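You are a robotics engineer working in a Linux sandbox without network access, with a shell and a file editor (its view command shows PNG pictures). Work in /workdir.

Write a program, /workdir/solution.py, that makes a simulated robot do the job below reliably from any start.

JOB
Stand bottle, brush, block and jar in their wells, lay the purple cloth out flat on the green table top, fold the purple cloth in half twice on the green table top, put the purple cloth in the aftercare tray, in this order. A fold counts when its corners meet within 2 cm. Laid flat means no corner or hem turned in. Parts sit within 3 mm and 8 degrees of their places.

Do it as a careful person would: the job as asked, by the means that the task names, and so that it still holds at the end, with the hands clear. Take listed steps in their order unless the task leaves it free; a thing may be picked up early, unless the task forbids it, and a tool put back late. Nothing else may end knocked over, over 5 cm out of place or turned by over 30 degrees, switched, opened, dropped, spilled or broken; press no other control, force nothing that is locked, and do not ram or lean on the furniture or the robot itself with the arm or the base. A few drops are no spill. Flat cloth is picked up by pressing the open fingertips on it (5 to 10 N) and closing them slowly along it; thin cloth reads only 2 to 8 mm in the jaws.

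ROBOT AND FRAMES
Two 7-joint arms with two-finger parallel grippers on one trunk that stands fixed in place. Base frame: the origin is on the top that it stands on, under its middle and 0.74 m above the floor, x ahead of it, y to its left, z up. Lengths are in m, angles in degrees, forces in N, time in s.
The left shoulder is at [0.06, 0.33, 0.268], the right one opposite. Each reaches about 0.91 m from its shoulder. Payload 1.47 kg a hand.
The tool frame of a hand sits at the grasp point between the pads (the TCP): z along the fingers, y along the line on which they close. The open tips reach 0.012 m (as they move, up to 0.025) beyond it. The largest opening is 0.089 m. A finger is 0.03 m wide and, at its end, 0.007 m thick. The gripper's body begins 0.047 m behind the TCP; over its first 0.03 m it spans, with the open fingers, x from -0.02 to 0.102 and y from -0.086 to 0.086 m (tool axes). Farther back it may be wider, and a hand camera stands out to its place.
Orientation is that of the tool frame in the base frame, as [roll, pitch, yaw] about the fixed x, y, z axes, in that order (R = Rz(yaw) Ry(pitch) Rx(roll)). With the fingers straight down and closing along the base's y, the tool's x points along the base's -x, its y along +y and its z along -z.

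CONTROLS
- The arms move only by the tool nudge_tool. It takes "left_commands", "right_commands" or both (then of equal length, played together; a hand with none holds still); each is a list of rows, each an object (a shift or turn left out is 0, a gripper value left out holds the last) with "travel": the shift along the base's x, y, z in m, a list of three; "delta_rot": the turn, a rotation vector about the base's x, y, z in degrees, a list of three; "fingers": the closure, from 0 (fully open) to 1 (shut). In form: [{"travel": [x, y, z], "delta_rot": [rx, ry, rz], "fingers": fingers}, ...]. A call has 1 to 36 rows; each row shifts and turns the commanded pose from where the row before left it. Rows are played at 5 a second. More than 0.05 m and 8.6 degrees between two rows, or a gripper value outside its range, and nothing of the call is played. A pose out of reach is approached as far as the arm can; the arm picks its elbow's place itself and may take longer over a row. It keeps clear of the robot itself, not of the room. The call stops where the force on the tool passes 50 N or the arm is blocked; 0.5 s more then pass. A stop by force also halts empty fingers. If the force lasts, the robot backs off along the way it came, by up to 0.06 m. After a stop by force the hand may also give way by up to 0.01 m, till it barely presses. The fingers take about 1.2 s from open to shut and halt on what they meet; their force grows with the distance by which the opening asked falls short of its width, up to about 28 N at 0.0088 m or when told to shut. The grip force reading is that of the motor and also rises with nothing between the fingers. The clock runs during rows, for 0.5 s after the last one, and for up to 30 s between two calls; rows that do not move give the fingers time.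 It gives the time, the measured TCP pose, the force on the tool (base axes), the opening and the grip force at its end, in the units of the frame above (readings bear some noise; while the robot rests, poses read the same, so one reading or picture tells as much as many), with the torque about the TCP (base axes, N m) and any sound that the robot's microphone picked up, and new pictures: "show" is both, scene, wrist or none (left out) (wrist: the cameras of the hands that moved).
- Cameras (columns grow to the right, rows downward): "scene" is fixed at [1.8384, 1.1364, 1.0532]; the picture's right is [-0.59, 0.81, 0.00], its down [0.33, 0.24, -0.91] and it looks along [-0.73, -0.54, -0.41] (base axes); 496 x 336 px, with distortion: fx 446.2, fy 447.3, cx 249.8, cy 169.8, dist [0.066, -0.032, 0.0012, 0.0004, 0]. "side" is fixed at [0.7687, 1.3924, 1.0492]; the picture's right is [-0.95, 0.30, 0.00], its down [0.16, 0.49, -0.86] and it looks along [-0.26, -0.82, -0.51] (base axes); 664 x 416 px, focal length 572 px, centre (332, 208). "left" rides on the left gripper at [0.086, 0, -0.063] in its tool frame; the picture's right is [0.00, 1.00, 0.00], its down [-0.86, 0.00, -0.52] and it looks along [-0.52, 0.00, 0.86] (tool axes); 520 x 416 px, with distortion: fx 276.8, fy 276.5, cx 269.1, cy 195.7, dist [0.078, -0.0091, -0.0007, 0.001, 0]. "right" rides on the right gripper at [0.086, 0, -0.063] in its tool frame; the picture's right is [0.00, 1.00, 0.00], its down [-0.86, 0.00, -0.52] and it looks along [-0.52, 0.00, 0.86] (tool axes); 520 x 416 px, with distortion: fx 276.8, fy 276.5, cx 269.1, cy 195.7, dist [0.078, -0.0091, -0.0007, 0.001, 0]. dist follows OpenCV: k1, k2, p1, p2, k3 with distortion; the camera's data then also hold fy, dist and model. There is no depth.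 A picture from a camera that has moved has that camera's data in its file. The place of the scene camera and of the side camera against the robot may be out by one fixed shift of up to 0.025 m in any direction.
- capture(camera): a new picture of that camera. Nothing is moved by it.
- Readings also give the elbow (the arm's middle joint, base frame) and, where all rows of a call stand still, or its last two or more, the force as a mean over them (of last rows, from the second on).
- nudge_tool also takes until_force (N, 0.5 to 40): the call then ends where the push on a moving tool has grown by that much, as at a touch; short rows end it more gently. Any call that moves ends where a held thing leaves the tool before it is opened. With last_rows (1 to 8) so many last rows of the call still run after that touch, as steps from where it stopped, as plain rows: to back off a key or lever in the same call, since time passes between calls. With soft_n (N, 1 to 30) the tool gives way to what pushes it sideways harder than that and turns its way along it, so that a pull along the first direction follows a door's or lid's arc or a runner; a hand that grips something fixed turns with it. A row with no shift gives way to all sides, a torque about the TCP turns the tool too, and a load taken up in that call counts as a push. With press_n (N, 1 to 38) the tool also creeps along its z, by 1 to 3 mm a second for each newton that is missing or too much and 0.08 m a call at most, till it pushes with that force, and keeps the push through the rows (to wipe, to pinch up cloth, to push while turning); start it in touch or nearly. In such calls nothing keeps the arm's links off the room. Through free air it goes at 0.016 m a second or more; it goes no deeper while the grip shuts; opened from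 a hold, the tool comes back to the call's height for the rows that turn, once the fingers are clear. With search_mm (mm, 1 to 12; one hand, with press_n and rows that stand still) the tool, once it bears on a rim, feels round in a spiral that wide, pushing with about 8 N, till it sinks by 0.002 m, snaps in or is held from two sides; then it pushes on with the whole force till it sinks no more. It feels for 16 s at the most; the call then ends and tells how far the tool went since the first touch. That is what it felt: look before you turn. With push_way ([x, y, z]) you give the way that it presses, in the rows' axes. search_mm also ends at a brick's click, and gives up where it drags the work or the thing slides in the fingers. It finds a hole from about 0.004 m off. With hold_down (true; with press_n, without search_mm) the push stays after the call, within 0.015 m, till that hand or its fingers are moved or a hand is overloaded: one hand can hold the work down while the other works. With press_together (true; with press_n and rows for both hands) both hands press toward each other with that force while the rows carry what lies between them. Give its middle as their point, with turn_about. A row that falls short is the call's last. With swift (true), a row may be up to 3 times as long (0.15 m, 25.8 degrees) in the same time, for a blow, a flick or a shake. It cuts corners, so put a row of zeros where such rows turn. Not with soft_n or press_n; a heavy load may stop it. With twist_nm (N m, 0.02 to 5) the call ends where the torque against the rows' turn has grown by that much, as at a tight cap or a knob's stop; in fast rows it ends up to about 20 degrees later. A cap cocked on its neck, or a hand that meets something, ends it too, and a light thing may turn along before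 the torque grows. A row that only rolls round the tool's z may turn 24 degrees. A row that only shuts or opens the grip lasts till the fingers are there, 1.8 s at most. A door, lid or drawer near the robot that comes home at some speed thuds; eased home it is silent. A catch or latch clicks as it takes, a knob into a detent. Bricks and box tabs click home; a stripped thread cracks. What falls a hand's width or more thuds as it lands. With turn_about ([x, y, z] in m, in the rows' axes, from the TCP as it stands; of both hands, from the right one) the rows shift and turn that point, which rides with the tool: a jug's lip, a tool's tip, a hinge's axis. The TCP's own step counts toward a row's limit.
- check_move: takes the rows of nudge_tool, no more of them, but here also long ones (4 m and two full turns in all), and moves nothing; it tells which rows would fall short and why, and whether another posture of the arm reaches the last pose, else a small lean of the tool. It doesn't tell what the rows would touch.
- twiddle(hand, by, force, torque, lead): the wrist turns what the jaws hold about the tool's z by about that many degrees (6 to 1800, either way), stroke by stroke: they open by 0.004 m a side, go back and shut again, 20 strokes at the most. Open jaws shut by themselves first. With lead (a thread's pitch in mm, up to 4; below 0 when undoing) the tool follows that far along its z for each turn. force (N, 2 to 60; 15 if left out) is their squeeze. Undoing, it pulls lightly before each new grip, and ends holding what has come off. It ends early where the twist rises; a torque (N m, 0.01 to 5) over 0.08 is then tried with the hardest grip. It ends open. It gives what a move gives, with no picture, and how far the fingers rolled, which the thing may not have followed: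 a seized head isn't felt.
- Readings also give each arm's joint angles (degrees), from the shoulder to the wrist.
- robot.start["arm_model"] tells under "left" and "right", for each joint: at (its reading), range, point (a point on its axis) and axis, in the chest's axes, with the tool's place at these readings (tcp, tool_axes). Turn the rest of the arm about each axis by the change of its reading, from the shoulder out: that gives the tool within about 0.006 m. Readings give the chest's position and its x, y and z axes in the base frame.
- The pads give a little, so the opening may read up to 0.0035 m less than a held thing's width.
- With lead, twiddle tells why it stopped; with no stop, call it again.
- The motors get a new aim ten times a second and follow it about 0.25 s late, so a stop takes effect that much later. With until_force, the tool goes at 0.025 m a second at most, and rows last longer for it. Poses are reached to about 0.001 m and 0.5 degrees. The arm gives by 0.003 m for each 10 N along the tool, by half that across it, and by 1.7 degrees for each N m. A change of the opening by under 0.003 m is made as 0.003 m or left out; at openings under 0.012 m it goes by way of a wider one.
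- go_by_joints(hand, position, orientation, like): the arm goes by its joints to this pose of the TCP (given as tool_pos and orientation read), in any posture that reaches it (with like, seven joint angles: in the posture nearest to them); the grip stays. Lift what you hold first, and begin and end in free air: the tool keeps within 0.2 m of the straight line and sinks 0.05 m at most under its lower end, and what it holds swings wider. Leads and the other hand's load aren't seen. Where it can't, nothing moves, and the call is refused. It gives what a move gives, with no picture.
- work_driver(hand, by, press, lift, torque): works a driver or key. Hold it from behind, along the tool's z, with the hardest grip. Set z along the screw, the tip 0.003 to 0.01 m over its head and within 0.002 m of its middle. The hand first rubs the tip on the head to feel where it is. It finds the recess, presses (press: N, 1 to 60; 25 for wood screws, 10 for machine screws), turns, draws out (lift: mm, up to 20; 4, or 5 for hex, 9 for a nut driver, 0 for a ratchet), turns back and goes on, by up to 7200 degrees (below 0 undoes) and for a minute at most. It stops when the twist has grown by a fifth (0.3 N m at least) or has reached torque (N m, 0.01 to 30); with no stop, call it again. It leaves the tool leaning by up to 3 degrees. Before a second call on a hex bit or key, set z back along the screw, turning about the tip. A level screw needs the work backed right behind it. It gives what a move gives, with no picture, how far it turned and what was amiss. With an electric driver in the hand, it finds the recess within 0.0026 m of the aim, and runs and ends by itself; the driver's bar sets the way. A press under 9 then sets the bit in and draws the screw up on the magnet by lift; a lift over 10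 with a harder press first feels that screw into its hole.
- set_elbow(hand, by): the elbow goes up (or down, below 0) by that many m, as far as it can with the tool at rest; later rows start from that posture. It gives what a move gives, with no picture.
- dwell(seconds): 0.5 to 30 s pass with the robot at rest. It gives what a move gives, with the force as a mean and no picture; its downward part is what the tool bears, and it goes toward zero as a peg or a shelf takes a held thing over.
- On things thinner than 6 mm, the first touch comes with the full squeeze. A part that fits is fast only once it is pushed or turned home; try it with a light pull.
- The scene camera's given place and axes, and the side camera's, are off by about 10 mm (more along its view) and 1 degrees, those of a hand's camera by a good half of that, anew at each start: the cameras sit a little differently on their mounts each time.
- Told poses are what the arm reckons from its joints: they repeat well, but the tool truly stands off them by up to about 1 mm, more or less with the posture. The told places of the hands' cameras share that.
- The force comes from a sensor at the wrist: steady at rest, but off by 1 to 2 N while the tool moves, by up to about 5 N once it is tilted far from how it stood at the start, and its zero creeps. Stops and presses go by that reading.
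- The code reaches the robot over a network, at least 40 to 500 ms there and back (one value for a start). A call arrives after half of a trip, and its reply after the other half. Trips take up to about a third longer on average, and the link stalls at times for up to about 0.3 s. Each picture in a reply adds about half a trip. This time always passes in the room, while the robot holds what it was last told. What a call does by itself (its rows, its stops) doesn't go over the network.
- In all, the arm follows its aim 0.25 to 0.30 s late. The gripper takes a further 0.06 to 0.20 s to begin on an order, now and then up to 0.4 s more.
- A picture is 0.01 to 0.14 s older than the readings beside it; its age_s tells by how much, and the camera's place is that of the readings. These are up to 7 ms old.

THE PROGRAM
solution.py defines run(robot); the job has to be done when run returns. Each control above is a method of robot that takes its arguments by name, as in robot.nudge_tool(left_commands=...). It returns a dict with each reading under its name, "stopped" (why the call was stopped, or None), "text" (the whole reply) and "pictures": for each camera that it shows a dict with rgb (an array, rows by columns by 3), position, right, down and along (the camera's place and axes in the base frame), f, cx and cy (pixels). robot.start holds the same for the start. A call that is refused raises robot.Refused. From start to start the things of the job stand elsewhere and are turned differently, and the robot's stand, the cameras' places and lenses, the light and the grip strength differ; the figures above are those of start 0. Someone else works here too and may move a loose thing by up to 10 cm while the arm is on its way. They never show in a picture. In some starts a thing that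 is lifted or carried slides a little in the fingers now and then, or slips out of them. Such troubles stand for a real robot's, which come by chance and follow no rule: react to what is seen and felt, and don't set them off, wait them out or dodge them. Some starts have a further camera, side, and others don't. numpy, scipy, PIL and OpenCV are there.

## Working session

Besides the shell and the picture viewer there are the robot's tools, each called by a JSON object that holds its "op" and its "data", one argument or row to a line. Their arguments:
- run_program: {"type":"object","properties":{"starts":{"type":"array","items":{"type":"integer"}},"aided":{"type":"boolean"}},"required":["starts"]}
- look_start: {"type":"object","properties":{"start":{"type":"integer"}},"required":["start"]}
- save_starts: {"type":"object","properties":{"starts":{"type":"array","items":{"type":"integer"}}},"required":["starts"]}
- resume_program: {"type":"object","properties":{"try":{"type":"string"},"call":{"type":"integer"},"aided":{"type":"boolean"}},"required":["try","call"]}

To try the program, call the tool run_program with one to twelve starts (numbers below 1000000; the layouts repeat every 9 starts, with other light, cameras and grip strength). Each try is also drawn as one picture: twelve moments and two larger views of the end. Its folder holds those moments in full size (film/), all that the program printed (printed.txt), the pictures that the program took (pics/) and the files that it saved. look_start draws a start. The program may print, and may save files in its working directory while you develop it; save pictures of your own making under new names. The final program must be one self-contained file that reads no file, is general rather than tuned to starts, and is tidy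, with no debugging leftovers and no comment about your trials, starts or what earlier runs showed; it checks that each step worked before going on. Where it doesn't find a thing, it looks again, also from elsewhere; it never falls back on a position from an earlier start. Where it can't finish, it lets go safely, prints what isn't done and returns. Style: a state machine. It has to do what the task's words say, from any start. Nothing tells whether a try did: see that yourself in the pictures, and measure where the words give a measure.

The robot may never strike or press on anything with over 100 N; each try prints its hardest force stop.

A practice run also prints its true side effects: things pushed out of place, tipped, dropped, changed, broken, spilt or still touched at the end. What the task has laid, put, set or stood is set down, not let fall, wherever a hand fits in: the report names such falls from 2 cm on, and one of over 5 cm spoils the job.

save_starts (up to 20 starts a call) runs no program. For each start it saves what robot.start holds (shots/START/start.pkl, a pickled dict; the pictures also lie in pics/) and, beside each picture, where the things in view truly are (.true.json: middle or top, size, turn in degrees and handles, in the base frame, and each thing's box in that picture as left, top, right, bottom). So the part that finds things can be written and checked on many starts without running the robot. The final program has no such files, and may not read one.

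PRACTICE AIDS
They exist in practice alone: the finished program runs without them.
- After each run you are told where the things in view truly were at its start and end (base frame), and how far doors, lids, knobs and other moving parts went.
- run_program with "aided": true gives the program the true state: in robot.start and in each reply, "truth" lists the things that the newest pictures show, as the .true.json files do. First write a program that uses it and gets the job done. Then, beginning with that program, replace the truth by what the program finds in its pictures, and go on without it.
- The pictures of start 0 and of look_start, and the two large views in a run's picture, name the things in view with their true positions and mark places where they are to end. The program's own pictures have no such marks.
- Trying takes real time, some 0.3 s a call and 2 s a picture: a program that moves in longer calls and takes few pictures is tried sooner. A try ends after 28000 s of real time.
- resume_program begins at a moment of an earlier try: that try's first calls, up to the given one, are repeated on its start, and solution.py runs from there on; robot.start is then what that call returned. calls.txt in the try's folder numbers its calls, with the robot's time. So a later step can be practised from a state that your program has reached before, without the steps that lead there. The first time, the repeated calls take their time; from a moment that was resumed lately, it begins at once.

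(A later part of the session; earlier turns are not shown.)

View /workdir/tmp/m.png

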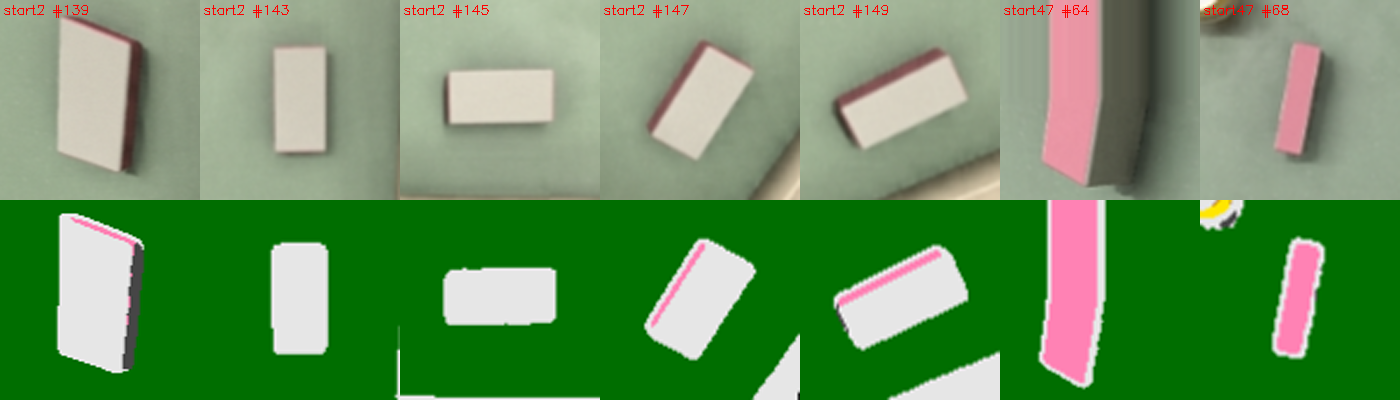

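```bash
cd /workdir && wc -l src/*.py && ls dev && cat src/a_head.py src/b_arm.py
```

```text
   132 src/a_head.py
   205 src/b_arm.py
   285 src/c_rig.py
   127 src/d_view.py
   227 src/e_shapes.py
   209 src/f_things.py
   172 src/g_plan.py
   110 src/h_cloth.py
   126 src/i_fold.py
   125 src/l_scene.py
   414 src/m_job.py
  2132 total
b.sh
base0.py
build.py
c.sh
cam0.py
cl.py
clothlib.py
data.py
drop.py
evalp.py
fm.py
g.sh
geo.py
j.sh
kin0.py
last.sh
log.py
mont.py
multi.sh
off.py
pk.py
prep.py
sheet.py
split.py
sub.py
sum.py
t_c1.py
t_c2.py
t_c3.py
t_c4.py
t_c5.py
t_c6.py
t_c7.py
t_d1.py
t_d2.py
t_e1.py
t_e2.py
t_f1.py
t_f2.py
t_f3.py
t_f4.py
t_f5.py
t_f6.py
t_g1.py
t_g2.py
t_h1.py
t_l1.py
t_l2.py
t_p1.py
t_parts.py
t_s1.py
t_w1.py
trace.py
truth.py
zoom.py
"""Stand four parts in their wells, lay the cloth flat, fold it twice and put it in the tray.

The job is a state machine (class Job).  Every state looks with the hand cameras,
acts, and names the next state; a step is left only after a picture has confirmed it.
Lengths are in metres, angles in degrees, positions in the robot's base frame.
"""
import collections
import copy
import enum
import itertools
from dataclasses import dataclass, field, replace

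import cv2
import numpy as np
from scipy import ndimage, optimize
from scipy.spatial.transform import Rotation

UP = np.array([0.0, 0.0, 1.0])
HANDS = ("left", "right")

# The fixed room.
TABLE_X = (-0.17, 0.54)
TABLE_Y = (-0.52, 0.375)
BACK_WALL_X = -0.185
SIDE_WALL_Y = -0.53
MAST_RADIUS = 0.07
COLUMN_RADIUS = 0.048

# The gripper.
MAX_OPENING = 0.0888


class Trouble(Exception):
    """A step did not go as planned; the state machine decides what follows."""


# ---------------------------------------------------------------- geometry

def turn(axis, degrees):
    return Rotation.from_rotvec(np.asarray(axis, float) * degrees, degrees=True).as_matrix()


def heading(degrees):
    return np.array([np.cos(np.radians(degrees)), np.sin(np.radians(degrees)), 0.0])


def bearing(vector):
    return float(np.degrees(np.arctan2(vector[1], vector[0])))


def wrap(degrees, period=360.0):
    return (degrees + period / 2) % period - period / 2


def unit(vector):
    return vector / np.maximum(np.linalg.norm(vector, axis=-1, keepdims=True), 1e-12)


def rating(entry):
    return entry[0]


def at_height(point, z):
    return np.array([point[0], point[1], z], float)


def hand_axes(yaw, tilt=0.0):
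    """Fingers down.  The camera faces along `yaw`; `tilt` leans the wrist the same way."""
    return turn(UP, yaw) @ turn((0, 1, 0), tilt) @ np.diag([-1.0, 1.0, -1.0])


@dataclass(frozen=True, eq=False)
class Pose:
    p: np.ndarray
    R: np.ndarray

    def shifted(self, by):
        return Pose(self.p + by, self.R)

    def raised(self, dz):
        return self.shifted(dz * UP)

    def nudged(self, by):
        """Shifted by by[:3] and turned by by[3:], both in its own axes."""
        return self @ Pose(by[:3], turn(by[3:], 1))

    def apply(self, points):
        return np.asarray(points) @ self.R.T + self.p

    def local(self, points):
        return (np.asarray(points) - self.p) @ self.R

    def __matmul__(self, other):
        return Pose(self.apply(other.p), self.R @ other.R)

    def inverse(self):
        return Pose(-self.p @ self.R, self.R.T)

    def turn_to(self, other):
        return Rotation.from_matrix(other.R @ self.R.T).as_rotvec(degrees=True)

    def toward(self, other, share):
        return Pose(self.p + share * (other.p - self.p), turn(self.turn_to(other), share) @ self.R)


def sample_path(poses, step=0.02, step_turn=6.0):
    """The poses after the first on a polyline, at most a step apart."""
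    samples = []
    for a, b in zip(poses, poses[1:]):
        size = max(np.linalg.norm(b.p - a.p) / step, np.linalg.norm(a.turn_to(b)) / step_turn)
        count = max(1, int(np.ceil(size)))
        samples += [a.toward(b, (k + 1) / count) for k in range(count)]
    return samples


@dataclass(frozen=True, eq=False)
class Box:
    """An obstacle: a box with rounded upright edges, standing on the origin of its pose."""
    pose: Pose
    size: tuple
    rounding: float = 0.0

    def distance(self, points):
        half = np.array(self.size) / 2
        over = np.abs(self.pose.local(points) - half[2] * UP) - half
        flat = over[..., :2] + self.rounding
        side = (np.linalg.norm(np.maximum(flat, 0), axis=-1) + np.minimum(flat.max(-1), 0)
                - self.rounding)
        both = np.stack([side, over[..., 2]], -1)
        return np.linalg.norm(np.maximum(both, 0), axis=-1) + np.minimum(both.max(-1), 0)


# ---------------------------------------------------------------- the arms' shape and joints

# The things on the table to the left, and the sign that stands at its back.
NEXT_TABLE = (Box(Pose(np.array([0.2, 0.9, 0.0]), np.eye(3)), (0.8, 1.0, 0.12)),
              Box(Pose(np.array([-0.1, 1.0, 0.0]), np.eye(3)), (0.3, 1.0, 0.34)))


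def tip_reach(opening):
    """How far the fingertips stand beyond the TCP; the linkage swings on an arc."""
    return np.sqrt(0.0547 ** 2 - (opening / 2 - 0.0095) ** 2) - 0.030


def block_points(xs, ys, zs):
    return np.array(list(itertools.product(xs, ys, zs)), float)


def finger_points(opening):
    """Points on the fingers, in the tool frame."""
    half, tip = opening / 2, tip_reach(opening)
    across = np.linspace(-0.015, 0.015, 5)
    one = np.vstack([
        block_points(across, (half, half + 0.007), (tip,)),
        block_points(across, (half, half + 0.014), tip - np.array([0.01, 0.02, 0.03, 0.04]))])
    return np.vstack([one, one * (1, -1, 1)])


def housing_points(opening):
    """Points on the knuckles, the gripper's body and its camera, in the tool frame."""
    half, tip = opening / 2, tip_reach(opening)
    knuckle = np.linspace((0, half + 0.018, tip - 0.045), (0, 0.056 + 0.7 * half, tip - 0.075), 4)
    knuckles = [(knuckle + (x, 0, 0)) * (1, side, 1) for x in (-0.01, 0.01) for side in (-1, 1)]
    return np.vstack(knuckles + [
        block_points((-0.027, 0, 0.027), np.linspace(-0.052, 0.052, 6), (-0.047,)),
        block_points((-0.035, 0.035), (-0.05, 0, 0.05), (-0.09, -0.14)),
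        block_points((-0.058,), (-0.018, 0, 0.018), (-0.08, -0.125)),
        block_points((0.075, 0.093), (-0.02, 0, 0.02), (-0.055,)),
        block_points((0.11,), (-0.02, 0, 0.02), (-0.08,))])


def hand_clearance(poses, opening, obstacles):
    """The least gap between the hand at these poses and the obstacles, table and side wall."""
    fingers = np.vstack([pose.apply(finger_points(opening)) for pose in poses])
    housing = np.vstack([pose.apply(housing_points(opening)) for pose in poses])
    points = np.vstack([fingers, housing])
    gaps = [housing[:, 2].min(), points[:, 1].min() - SIDE_WALL_Y]
    return min(gaps + [box.distance(points).min() for box in obstacles])


class Arm:
    """Forward and inverse kinematics and clearances; all methods take batches of postures."""

    RADII = np.array([0.07, 0.07, 0.07, 0.08, 0.05, 0.055, 0.05, 0.05, 0.055, 0.045, 0.045, 0.045,
                      0.055, 0.045, 0.03, 0.02, 0.02, 0.025])
    HAND_BALLS = np.array([[0, 0, -0.11], [0, 0, -0.05], [0.09, 0, -0.075],
                           [0, 0.055, -0.055], [0, -0.055, -0.055], [0, 0, 0]])
    FOREARM = 6

    def __init__(self, model, chest):
        self.rest = np.array(model["at"], float)
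        self.range = np.array(model["range"], float)
        self.points = chest.apply(model["point"])
        self.axes = unit(np.array(model["axis"], float) @ chest.R.T)
        tool = Rotation.from_matrix(np.array(model["tool_axes"], float).T).as_matrix()
        self.tool = chest @ Pose(np.array(model["tcp"], float), tool)
        self.cross = np.array([np.cross(np.eye(3), axis) for axis in self.axes])
        self.shoulder = self.points[0]

    def forward(self, q):
        """TCP positions, tool axes, and each joint's point and axis."""
        angles = np.radians(q - self.rest)[..., None, None]
        R, t = np.tile(np.eye(3), (len(q), 1, 1)), np.zeros((len(q), 3))
        points, axes = [], []
        for i, K in enumerate(self.cross):
            points.append(R @ self.points[i] + t)
            axes.append(R @ self.axes[i])
            R = R @ (np.eye(3) + np.sin(angles[:, i]) * K + (1 - np.cos(angles[:, i])) * (K @ K))
            t = points[-1] - R @ self.points[i]
        return R @ self.tool.p + t, R @ self.tool.R, np.stack(points, 1), np.stack(axes, 1)

    def step(self, q, goal):
        """The least joint motion toward the goal, and how far off the goal was."""
        p, R, points, axes = self.forward(q)
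        twist = Rotation.from_matrix(goal.R @ R.transpose(0, 2, 1)).as_rotvec()
        error = np.concatenate([goal.p - p, twist], 1)
        J = np.concatenate([np.cross(axes, p[:, None] - points), axes], 2)
        gram = J.transpose(0, 2, 1) @ J + 1e-5 * np.eye(6)
        dq = np.degrees(J @ np.linalg.solve(gram, error[..., None]))[..., 0]
        dq *= np.minimum(1, 25 / np.maximum(np.abs(dq).max(1, keepdims=True), 1e-9))
        return q + dq, np.linalg.norm(error, axis=1)

    def follow(self, q, poses):
        """The postures that the controller passes along the poses, and which paths hold."""
        path, held = [q], np.ones(len(q), bool)
        for pose in poses:
            for _ in range(3):
                q, error = self.step(q, pose)
            held &= (error < 0.002) & (np.abs(q - path[-1]).max(1) < 25)
            path.append(q)
        return np.stack(path, 1), held

    def postures(self, goal, count=120):
        """A spread of postures that reach the goal, with the wrist bent either way."""
        low, high = np.array([[-120, -70, -120, 60, -170, -90, -170],
                              [120, 70, 120, 175, 170, 120, 170]])
        q = np.random.default_rng(0).uniform(low, high, (count, 7))
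        for _ in range(40):
            q, error = self.step(q, goal)
        q = wrap(q[error < 1e-4] - self.range.mean(1)) + self.range.mean(1)
        return q[(self.slack(q) > 0) & (np.abs(q[:, 5]) > 10)]

    def agility(self, q):
        """The Jacobian's least singular value; near zero the joints must race to follow."""
        p, _, points, axes = self.forward(q)
        J = np.concatenate([np.cross(axes, p[:, None] - points), 0.3 * axes], 2)
        return np.sqrt(np.abs(np.linalg.eigvalsh(J.transpose(0, 2, 1) @ J)[:, 0]))

    def slack(self, q):
        return np.minimum(q - self.range[:, 0], self.range[:, 1] - q).min(-1)

    def balls(self, q):
        """Centres of the balls (radii in RADII) that cover the arm from shoulder to fingertips."""
        p, R, points, axes = self.forward(q)
        shoulder, upper, elbow, wrist, flange = (points[:, i] for i in (0, 2, 3, 4, 6))
        reach = np.sum((wrist - elbow) * axes[:, 4], 1, keepdims=True) * axes[:, 4]
        arm = [shoulder, (shoulder + upper) / 2, (upper + elbow) / 2, elbow, elbow - 0.075 * axes[:, 3],
               wrist - 0.8 * reach, wrist - 0.5 * reach, wrist - 0.25 * reach, wrist,
               wrist + 0.05 * axes[:, 5], flange - 0.07 * R[:, :, 2], flange]
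        hand = p[:, None] + self.HAND_BALLS @ R.transpose(0, 2, 1)
        return np.concatenate([np.stack(arm, 1), hand], 1)

    def gap(self, q, other=None):
        """The least gap to walls, mast, the next table's things, own column and the other arm's balls.

        The hand's own gap to the side wall and to things on the table is left to hand_clearance.
        """
        c, r = self.balls(q), self.RADII
        links = slice(0, len(r) - len(self.HAND_BALLS))
        far = slice(self.FOREARM + 1, None)
        own = c[:, far] - self.shoulder
        gaps = [c[..., 0] - r - BACK_WALL_X,
                c[:, links, 1] - r[links] - SIDE_WALL_Y,
                c[:, links, 2] - r[links] - 0.055,
                np.linalg.norm(c[..., :2], axis=-1) - r - MAST_RADIUS + 0.03,
                np.linalg.norm(own, axis=-1) - r[far] - r[0],
                np.linalg.norm(np.where(UP, np.maximum(own, 0), own), axis=-1) - r[far] - COLUMN_RADIUS]
        gaps += [box.distance(c) - r for box in NEXT_TABLE]
        if other is not None:
            gaps.append((np.linalg.norm(c[:, :, None] - other, axis=-1) - r[:, None] - r).min(2))
        return np.concatenate(gaps, 1).min(1)

    def margin(self, q, other=None):
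        """The gap, or less where a joint nears its end or would race; 5 degrees count as 1 cm."""
        flat = q.reshape(-1, 7)
        least = np.min([self.gap(flat, other), 0.002 * self.slack(flat), 0.002 * (flat[:, 3] - 25),
                        0.7 * (self.agility(flat) - 0.015)], 0)
        return least.reshape(q.shape[:-1])

    def air(self, q, other):
        """The gap, for postures in which the hand is to be above everything on the table."""
        p, R = self.forward(q)[:2]
        hand = p[:, None] + housing_points(MAX_OPENING)[::3] @ R.transpose(0, 2, 1)
        tips = p[:, None] + finger_points(MAX_OPENING)[::5] @ R.transpose(0, 2, 1)
        lowest = np.concatenate([hand, tips], 1).min(1)
        return np.min([self.gap(q, other), lowest[:, 2] - 0.105, lowest[:, 1] - SIDE_WALL_Y - 0.005], 0)

    def route(self, start, goal, other, rng, direct=True):
        """Postures between which straight joint motions lead through free air to the goal, if any."""
        ends = self.air(np.array([start, goal]), other)

        def free(a, b):
            a, b = np.broadcast_arrays(np.atleast_2d(a), np.atleast_2d(b))
            good = np.ones(len(a), bool)
            for count in (4, int(np.abs(b - a).max(initial=0) / 5) + 2):
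                q = np.linspace(a[good], b[good], count + 2)[1:-1].reshape(-1, 7)
                if len(q):
                    needed = np.min([room - 0.003 + 4e-4 * np.abs(q - end).max(1)
                                     for room, end in zip(ends, (start, goal))], 0)
                    good[good] = (self.air(q, other) > np.minimum(needed, 0.018)).reshape(count, -1).all(0)
            return good

        if direct and free(start, goal)[0]:
            return [goal]
        from_start, to_goal = [[start]], [[goal]]
        for spread in (15, 25, 35, 45, 45, 45):
            q = start + rng.uniform(size=(1500, 7)) * (goal - start) + rng.normal(0, spread, (1500, 7))
            q = q[(self.slack(q) > 3) & (self.air(q, other) > 0.02)][:150]
            for tree in (from_start, to_goal):
                tips = np.array([branch[-1] for branch in tree])
                nearest = np.linalg.norm(q[:, None] - tips, axis=-1).argmin(1)
                for parents in (0 * nearest, nearest):
                    tree += [tree[parents[i]] + [q[i]] for i in np.flatnonzero(free(tips[parents], q))]
            routes = [a + b[-2::-1] for a in from_start for b in to_goal if np.array_equal(a[-1], b[-1])]
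            if routes:
                return min(routes, key=lambda r: np.linalg.norm(np.diff(r, axis=0), axis=1).sum())[1:]
        return []

    def hops(self, a, b):
        """A straight joint motion, cut into pieces in which the tool hardly strays or dips."""
        p = self.forward(np.linspace(a, b, 15))[0]
        stray = np.linalg.norm(p - np.linspace(p[0], p[-1], 15), axis=1).max()
        if stray < 0.12 and p[:, 2].min() > min(p[0, 2], p[-1, 2]) - 0.02:
            return [b]
        return self.hops(a, (a + b) / 2) + self.hops((a + b) / 2, b)
```

```bash
cd /workdir && cat src/c_rig.py
```

```text
# ---------------------------------------------------------------- driving the robot

class Rig:
    """The robot with its commanded poses, and moves that are checked before they are made."""

    SAFE_MARGIN = 0.02
    HIGH = 0.17

    def __init__(self, robot):
        self.robot = robot
        self.reading = robot.start
        chest = Pose(np.array(robot.start["chest position"], float),
                     np.array(robot.start["chest axes"], float).T)
        self.arms = {h: Arm(robot.start["arm_model"][h], chest) for h in HANDS}
        self.aim = {h: self.pose(h) for h in HANDS}
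        self.pressed = dict.fromkeys(HANDS, False)
        self.chance = np.random.default_rng(0)
        self.cameras = {h: Camera(robot.start["pictures"][h], self.pose(h)) for h in HANDS}

    def pose(self, hand):
        axes = Rotation.from_euler("xyz", self.reading[hand + "_orientation"], degrees=True)
        return Pose(np.array(self.reading[hand + "_tool_pos"], float), axes.as_matrix())

    def joints(self, hand):
        return np.array([self.reading[hand + "_joint angles"]], float)

    def opening(self, hand):
        return float(self.reading[hand + "_grip_width"])

    def force(self, hand):
        return np.array(self.reading[hand + "_force"], float)

    def other_balls(self, hand):
        other = HANDS[1 - HANDS.index(hand)]
        return self.arms[other].balls(self.joints(other))[0]

    def look(self, hand):
        picture = self.robot.capture(camera=hand)["pictures"][hand]
        return View(picture, self.cameras[hand], self.pose(hand), self.opening(hand))

    def play(self, rows, **options):
        """Play rows, given for each hand; return why the robot stopped early, if it did."""
        length = max(map(len, rows.values()))
        for first in range(0, length, 36):
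            chunk = {h: (r + [{}] * length)[first:min(first + 36, length)] for h, r in rows.items()}
            self.reading = self.robot.nudge_tool(
                **{h + "_commands": r for h, r in chunk.items()}, **options)
            for hand, played in chunk.items():
                aim = self.aim[hand]
                for row in played:
                    aim = Pose(aim.p + row.get("travel", 0), turn(row.get("delta_rot", 0 * UP), 1) @ aim.R)
                now = self.pose(hand)
                astray = np.linalg.norm(aim.p - now.p) > 0.008 or np.linalg.norm(aim.turn_to(now)) > 3
                pressing = bool(self.reading["stopped"]) or "press_n" in options
                self.aim[hand] = now if pressing or astray or self.pressed[hand] else aim
                self.pressed[hand] = pressing
            if self.reading["stopped"]:
                return self.reading["stopped"]
        return None

    def rows(self, paths, speed):
        """Rows that take the hands through their waypoints in step, easing in and out."""
        paths = {h: [self.aim[h]] + list(path) for h, path in paths.items()}
        legs = len(next(iter(paths.values()))) - 1
        rows = {h: [] for h in paths}
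        for leg in range(legs):
            shifts = {h: path[leg + 1].p - path[leg].p for h, path in paths.items()}
            turns = {h: path[leg].turn_to(path[leg + 1]) for h, path in paths.items()}
            size = max(max(np.linalg.norm(shifts[h]) / (speed / 5), np.linalg.norm(turns[h]) / 8)
                       for h in paths)
            shares = [1.0] * max(1, int(np.ceil(size)))
            if size > 1 and leg == 0:
                shares = [0.4] + shares
            if size > 1 and leg == legs - 1:
                shares = shares + [0.4]
            for share in np.array(shares) / sum(shares):
                for h in paths:
                    rows[h].append({"travel": (shifts[h] * share).tolist(),
                                    "delta_rot": (turns[h] * share).tolist()})
        return rows

    def move(self, paths, speed=0.2, openings=None, rest=0, **options):
        """Move along waypoints; a stop that was not asked for is Trouble."""
        rows = self.rows(paths, speed)
        for hand, opening in (openings or {}).items():
            rows[hand][0]["fingers"] = closure(opening)
        stop = self.play({h: r + [{}] * rest for h, r in rows.items()}, **options)
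        if stop and "until_force" not in options:
            raise Trouble(stop)
        if not stop and any(np.linalg.norm(self.pose(h).p - path[-1].p) > 0.012 for h, path in paths.items()):
            raise Trouble("the arm fell short")
        return stop

    def grip(self, openings, steps=1, rest=2, **options):
        """Bring the fingers to these openings, in even steps."""
        rows = {h: [{"fingers": closure(w)} for w in np.linspace(self.opening(h), goal, steps + 1)[1:]]
                + [{}] * rest for h, goal in openings.items()}
        return self.play(rows, **options)

    def margin_along(self, hand, q, poses):
        """For each starting posture, the arm's least margin along the poses."""
        arm = self.arms[hand]
        path, held = arm.follow(q, sample_path(poses))
        return np.where(held, arm.margin(path, self.other_balls(hand)).min(1), -1.0)

    def best_posture(self, hand, poses):
        """The posture at the first pose from which the others are best followed, and its margin."""
        arm, now = self.arms[hand], self.joints(hand)
        continued, held = arm.follow(now, sample_path([self.aim[hand], poses[0]]))
        q = np.vstack([continued[held, -1], arm.postures(poses[0])])
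        if not len(q):
            return None, -1.0
        margins = self.margin_along(hand, q, poses)
        merit = np.minimum(margins, 1.5 * self.SAFE_MARGIN) - 2e-5 * np.linalg.norm(q - now, axis=1)
        merit[:held.sum()] += 0.01 * (margins[:held.sum()] > 0.015)
        return q[merit.argmax()], float(margins[merit.argmax()])

    def best_pair(self, paths):
        """Postures at the paths' starts that let both arms follow them in step, and their margin."""
        counts = np.max([[len(sample_path([a, b])) for a, b in zip(p, p[1:])] for p in paths.values()], 0)
        choices = {}
        for hand, poses in paths.items():
            arm, now = self.arms[hand], self.joints(hand)
            continued, held = arm.follow(now, sample_path([self.aim[hand], poses[0]]))
            q = np.vstack([continued[held, -1], arm.postures(poses[0])])
            if not len(q):
                return None, -1.0
            steps = [a.toward(b, (k + 1) / n) for a, b, n in zip(poses, poses[1:], counts) for k in range(n)]
            path, held = arm.follow(q, steps)
            margins = np.where(held, arm.margin(path).min(1), -1.0)
            effort = 2e-5 * np.linalg.norm(q - now, axis=1)
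            order = np.argsort(effort - np.minimum(margins, 1.5 * self.SAFE_MARGIN))[:12]
            choices[hand] = [(q[i], margins[i], effort[i], arm.balls(path[i])) for i in order]
        rated = []
        for left, right in itertools.product(choices["left"], choices["right"]):
            apart = np.linalg.norm(left[3][:, :, None] - right[3][:, None], axis=-1)
            margin = min(left[1], right[1], (apart - Arm.RADII[:, None] - Arm.RADII).min())
            merit = min(margin, 1.5 * self.SAFE_MARGIN) - left[2] - right[2]
            rated.append((merit, {"left": left[0], "right": right[0]}, margin))
        return max(rated, key=rating)[1:]

    def travel(self, hand, goal, then=(), opening=None, obstacles=(), posture=None, strict=False):
        """Take an empty hand through free air to a pose from which `then` can be followed.

        `posture` is the one to change to if the present one won't do; with `strict`, no other will.
        """
        start = self.aim[hand]
        width = max(self.opening(hand), opening or 0)
        high = [start.raised(max(0, self.HIGH - start.p[2])), goal.raised(max(0, self.HIGH - goal.p[2]))]
        openings = None if opening is None else {hand: opening}
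        if posture is None:
            posture, margin = self.best_posture(hand, [high[1], goal, *then])
        else:
            margin = self.margin_along(hand, posture[None], [high[1], goal, *then])[0]
        if margin < 0:
            raise Trouble(f"the {hand} arm has no clear posture there")
        here = self.arms[hand].margin(self.joints(hand), self.other_balls(hand))[0]
        needed = min(self.SAFE_MARGIN, margin - 0.003, here - 0.003)
        room = min(0.015, hand_clearance([start, goal], width, obstacles) - 0.002)
        halfway = high[0].toward(high[1], 0.5)
        other_way = Pose(halfway.p, turn(UP, 180) @ halfway.R)
        for route in ([goal], high + [goal], [high[0], other_way, high[1], goal]):
            reached = self.arms[hand].follow(self.joints(hand), sample_path([start, *route]))[0][0, -1]
            if strict and np.abs(reached - posture).max() > 8:
                continue
            if (hand_clearance(sample_path([start, *route]), width, obstacles) > room
                    and self.margin_along(hand, self.joints(hand), [start, *route, *then])[0] > needed):
                return self.move({hand: route}, openings=openings, rest=1)
        if start.p[2] < self.HIGH - 0.005:
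            self.move({hand: high[:1]})
        self.swing(hand, high[1], posture)
        return self.move({hand: [goal]}, openings=openings, rest=1)

    def bring_both(self, choices, opening, obstacles):
        """Take both hands to the start of the first pair of paths that suits the arms, and return it."""
        best = (0.008, None, None)
        for paths in choices:
            if all(hand_clearance(sample_path(path), opening, obstacles) > 0.001 for path in paths.values()):
                postures, margin = self.best_pair(paths)
                best = max(best, (margin, paths, postures), key=rating)
                if margin > self.SAFE_MARGIN:
                    break
        margin, paths, postures = best
        print('pair', margin, postures)
        if paths is None:
            raise Trouble("the arms cannot take this together")
        for hand in ("right", "left"):
            self.travel(hand, paths[hand][0], (), opening, obstacles, postures[hand], strict=True)
        return paths

    def press(self, hands, force):
        """Set the fingertips down, one hand after the other, till they push with about that force."""
        unloaded = {hand: self.force(hand) for hand in hands}
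        for hand in hands:
            if not self.move({hand: [self.aim[hand].raised(-0.04)]}, 0.025, until_force=0.7 * force):
                raise Trouble("there is nothing under the fingers")
        for _ in range(8):
            self.play({hand: [{}] * 3 for hand in hands}, press_n=force, push_way=[0, 0, -1])
            if all((self.force(hand) - unloaded[hand])[2] > 0.65 * force for hand in hands):
                break

    def slide(self, goals, force=5):
        """Press the fingertips on the cloth, slide it along the table with them, and lift off."""
        self.press(list(goals), force)
        level = {hand: [Pose(at_height(goal.p, self.aim[hand].p[2]), goal.R)] for hand, goal in goals.items()}
        self.move(level, 0.04, rest=1, press_n=force, push_way=[0, 0, -1])
        self.move({hand: [self.aim[hand].raised(0.05)] for hand in goals}, 0.08)

    def pinch(self, hands, drift=None, force=7):
        """Press the open fingertips on the cloth and shut them along it, while the hands drift."""
        self.press(hands, force)
        self.stroke(hands, 0.0, drift, 8, press_n=force, push_way=[0, 0, -1])
        self.move({hand: [self.aim[hand].raised(0.006)] for hand in hands}, 0.05)
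        print('pinched', [self.opening(hand) for hand in hands])
        if min(map(self.opening, hands)) < 0.001:
            raise Trouble("the fingers have not caught the cloth")

    def carry(self, paths, speed=0.1):
        """Move with cloth in the hands.  If one of them loses it, go on, so that the other sets it down."""
        for _ in HANDS:
            try:
                return self.move(paths, speed, rest=2)
            except Trouble:
                if min(map(self.opening, paths)) > 0.001:
                    raise
                misses = np.sum([[np.linalg.norm(pose.p - self.aim[hand].p) for pose in path]
                                 for hand, path in paths.items()], 0)
                paths = {hand: path[misses.argmin():] for hand, path in paths.items()}
        return self.move(paths, speed, rest=2)

    def stroke(self, hands, opening, drift, steps, **options):
        """Open or shut by steps; with a drift, a unit vector, one finger of each hand stands still."""
        rows = {}
        for hand in hands:
            start = self.opening(hand)
            shift = 1e-5 * UP if drift is None else drift * abs(opening - start) / 2 / steps
            rows[hand] = [{"fingers": closure(w), "travel": shift.tolist()}
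                          for w in np.linspace(start, opening, steps + 1)[1:]] + [{}]
        self.play(rows, **options)

    def look_at(self, hand, point, height, yaws=(180, 150, 210, 120, 240, 90, 270), tilts=(20, 5),
                obstacles=()):
        """Look down on a point, from the first of the yaws that the arm can take with ease."""
        poses = [self.cameras[hand].over(point, height, yaw, tilt) for yaw in yaws for tilt in tilts]
        poses = [pose for pose in poses if hand_clearance([pose], MAX_OPENING, obstacles) > 0.02]
        now = self.joints(hand)
        for pose in poses:
            if self.margin_along(hand, now, [self.aim[hand].raised(0.01), pose])[0] > self.SAFE_MARGIN:
                break
        else:
            pose = max(poses, key=lambda p: min(self.best_posture(hand, [p, p])[1], self.SAFE_MARGIN))
        self.travel(hand, pose, opening=MAX_OPENING, obstacles=obstacles)
        if self.opening(hand) < MAX_OPENING - 0.002:
            self.grip({hand: MAX_OPENING})
        return self.look(hand)

    def swing(self, hand, goal, posture):
        """Change posture by the joints, along a route that keeps clear of everything."""
        arm = self.arms[hand]
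        for attempt in range(5):
            now = self.joints(hand)[0]
            route = arm.route(now, posture, self.other_balls(hand), self.chance, attempt == 0)
            try:
                for q in [hop for a, b in zip([now, *route], route) for hop in arm.hops(a, b)][:-1]:
                    p, R = arm.forward(q[None])[:2]
                    self.by_joints(hand, Pose(p[0], R[0]), q)
                if route:
                    return self.by_joints(hand, goal, posture)
            except self.robot.Refused:
                continue
        raise Trouble(f"the {hand} arm cannot change its posture")

    def by_joints(self, hand, goal, posture):
        angles = Rotation.from_matrix(goal.R).as_euler("xyz", degrees=True)
        self.reading = self.robot.go_by_joints(
            hand=hand, position=goal.p.tolist(), orientation=angles.tolist(), like=posture.tolist())
        self.aim[hand] = self.pose(hand)
        if self.reading["stopped"]:
            raise Trouble(self.reading["stopped"])


def closure(opening):
    return float(np.clip(1 - opening / MAX_OPENING, 0, 1))
```

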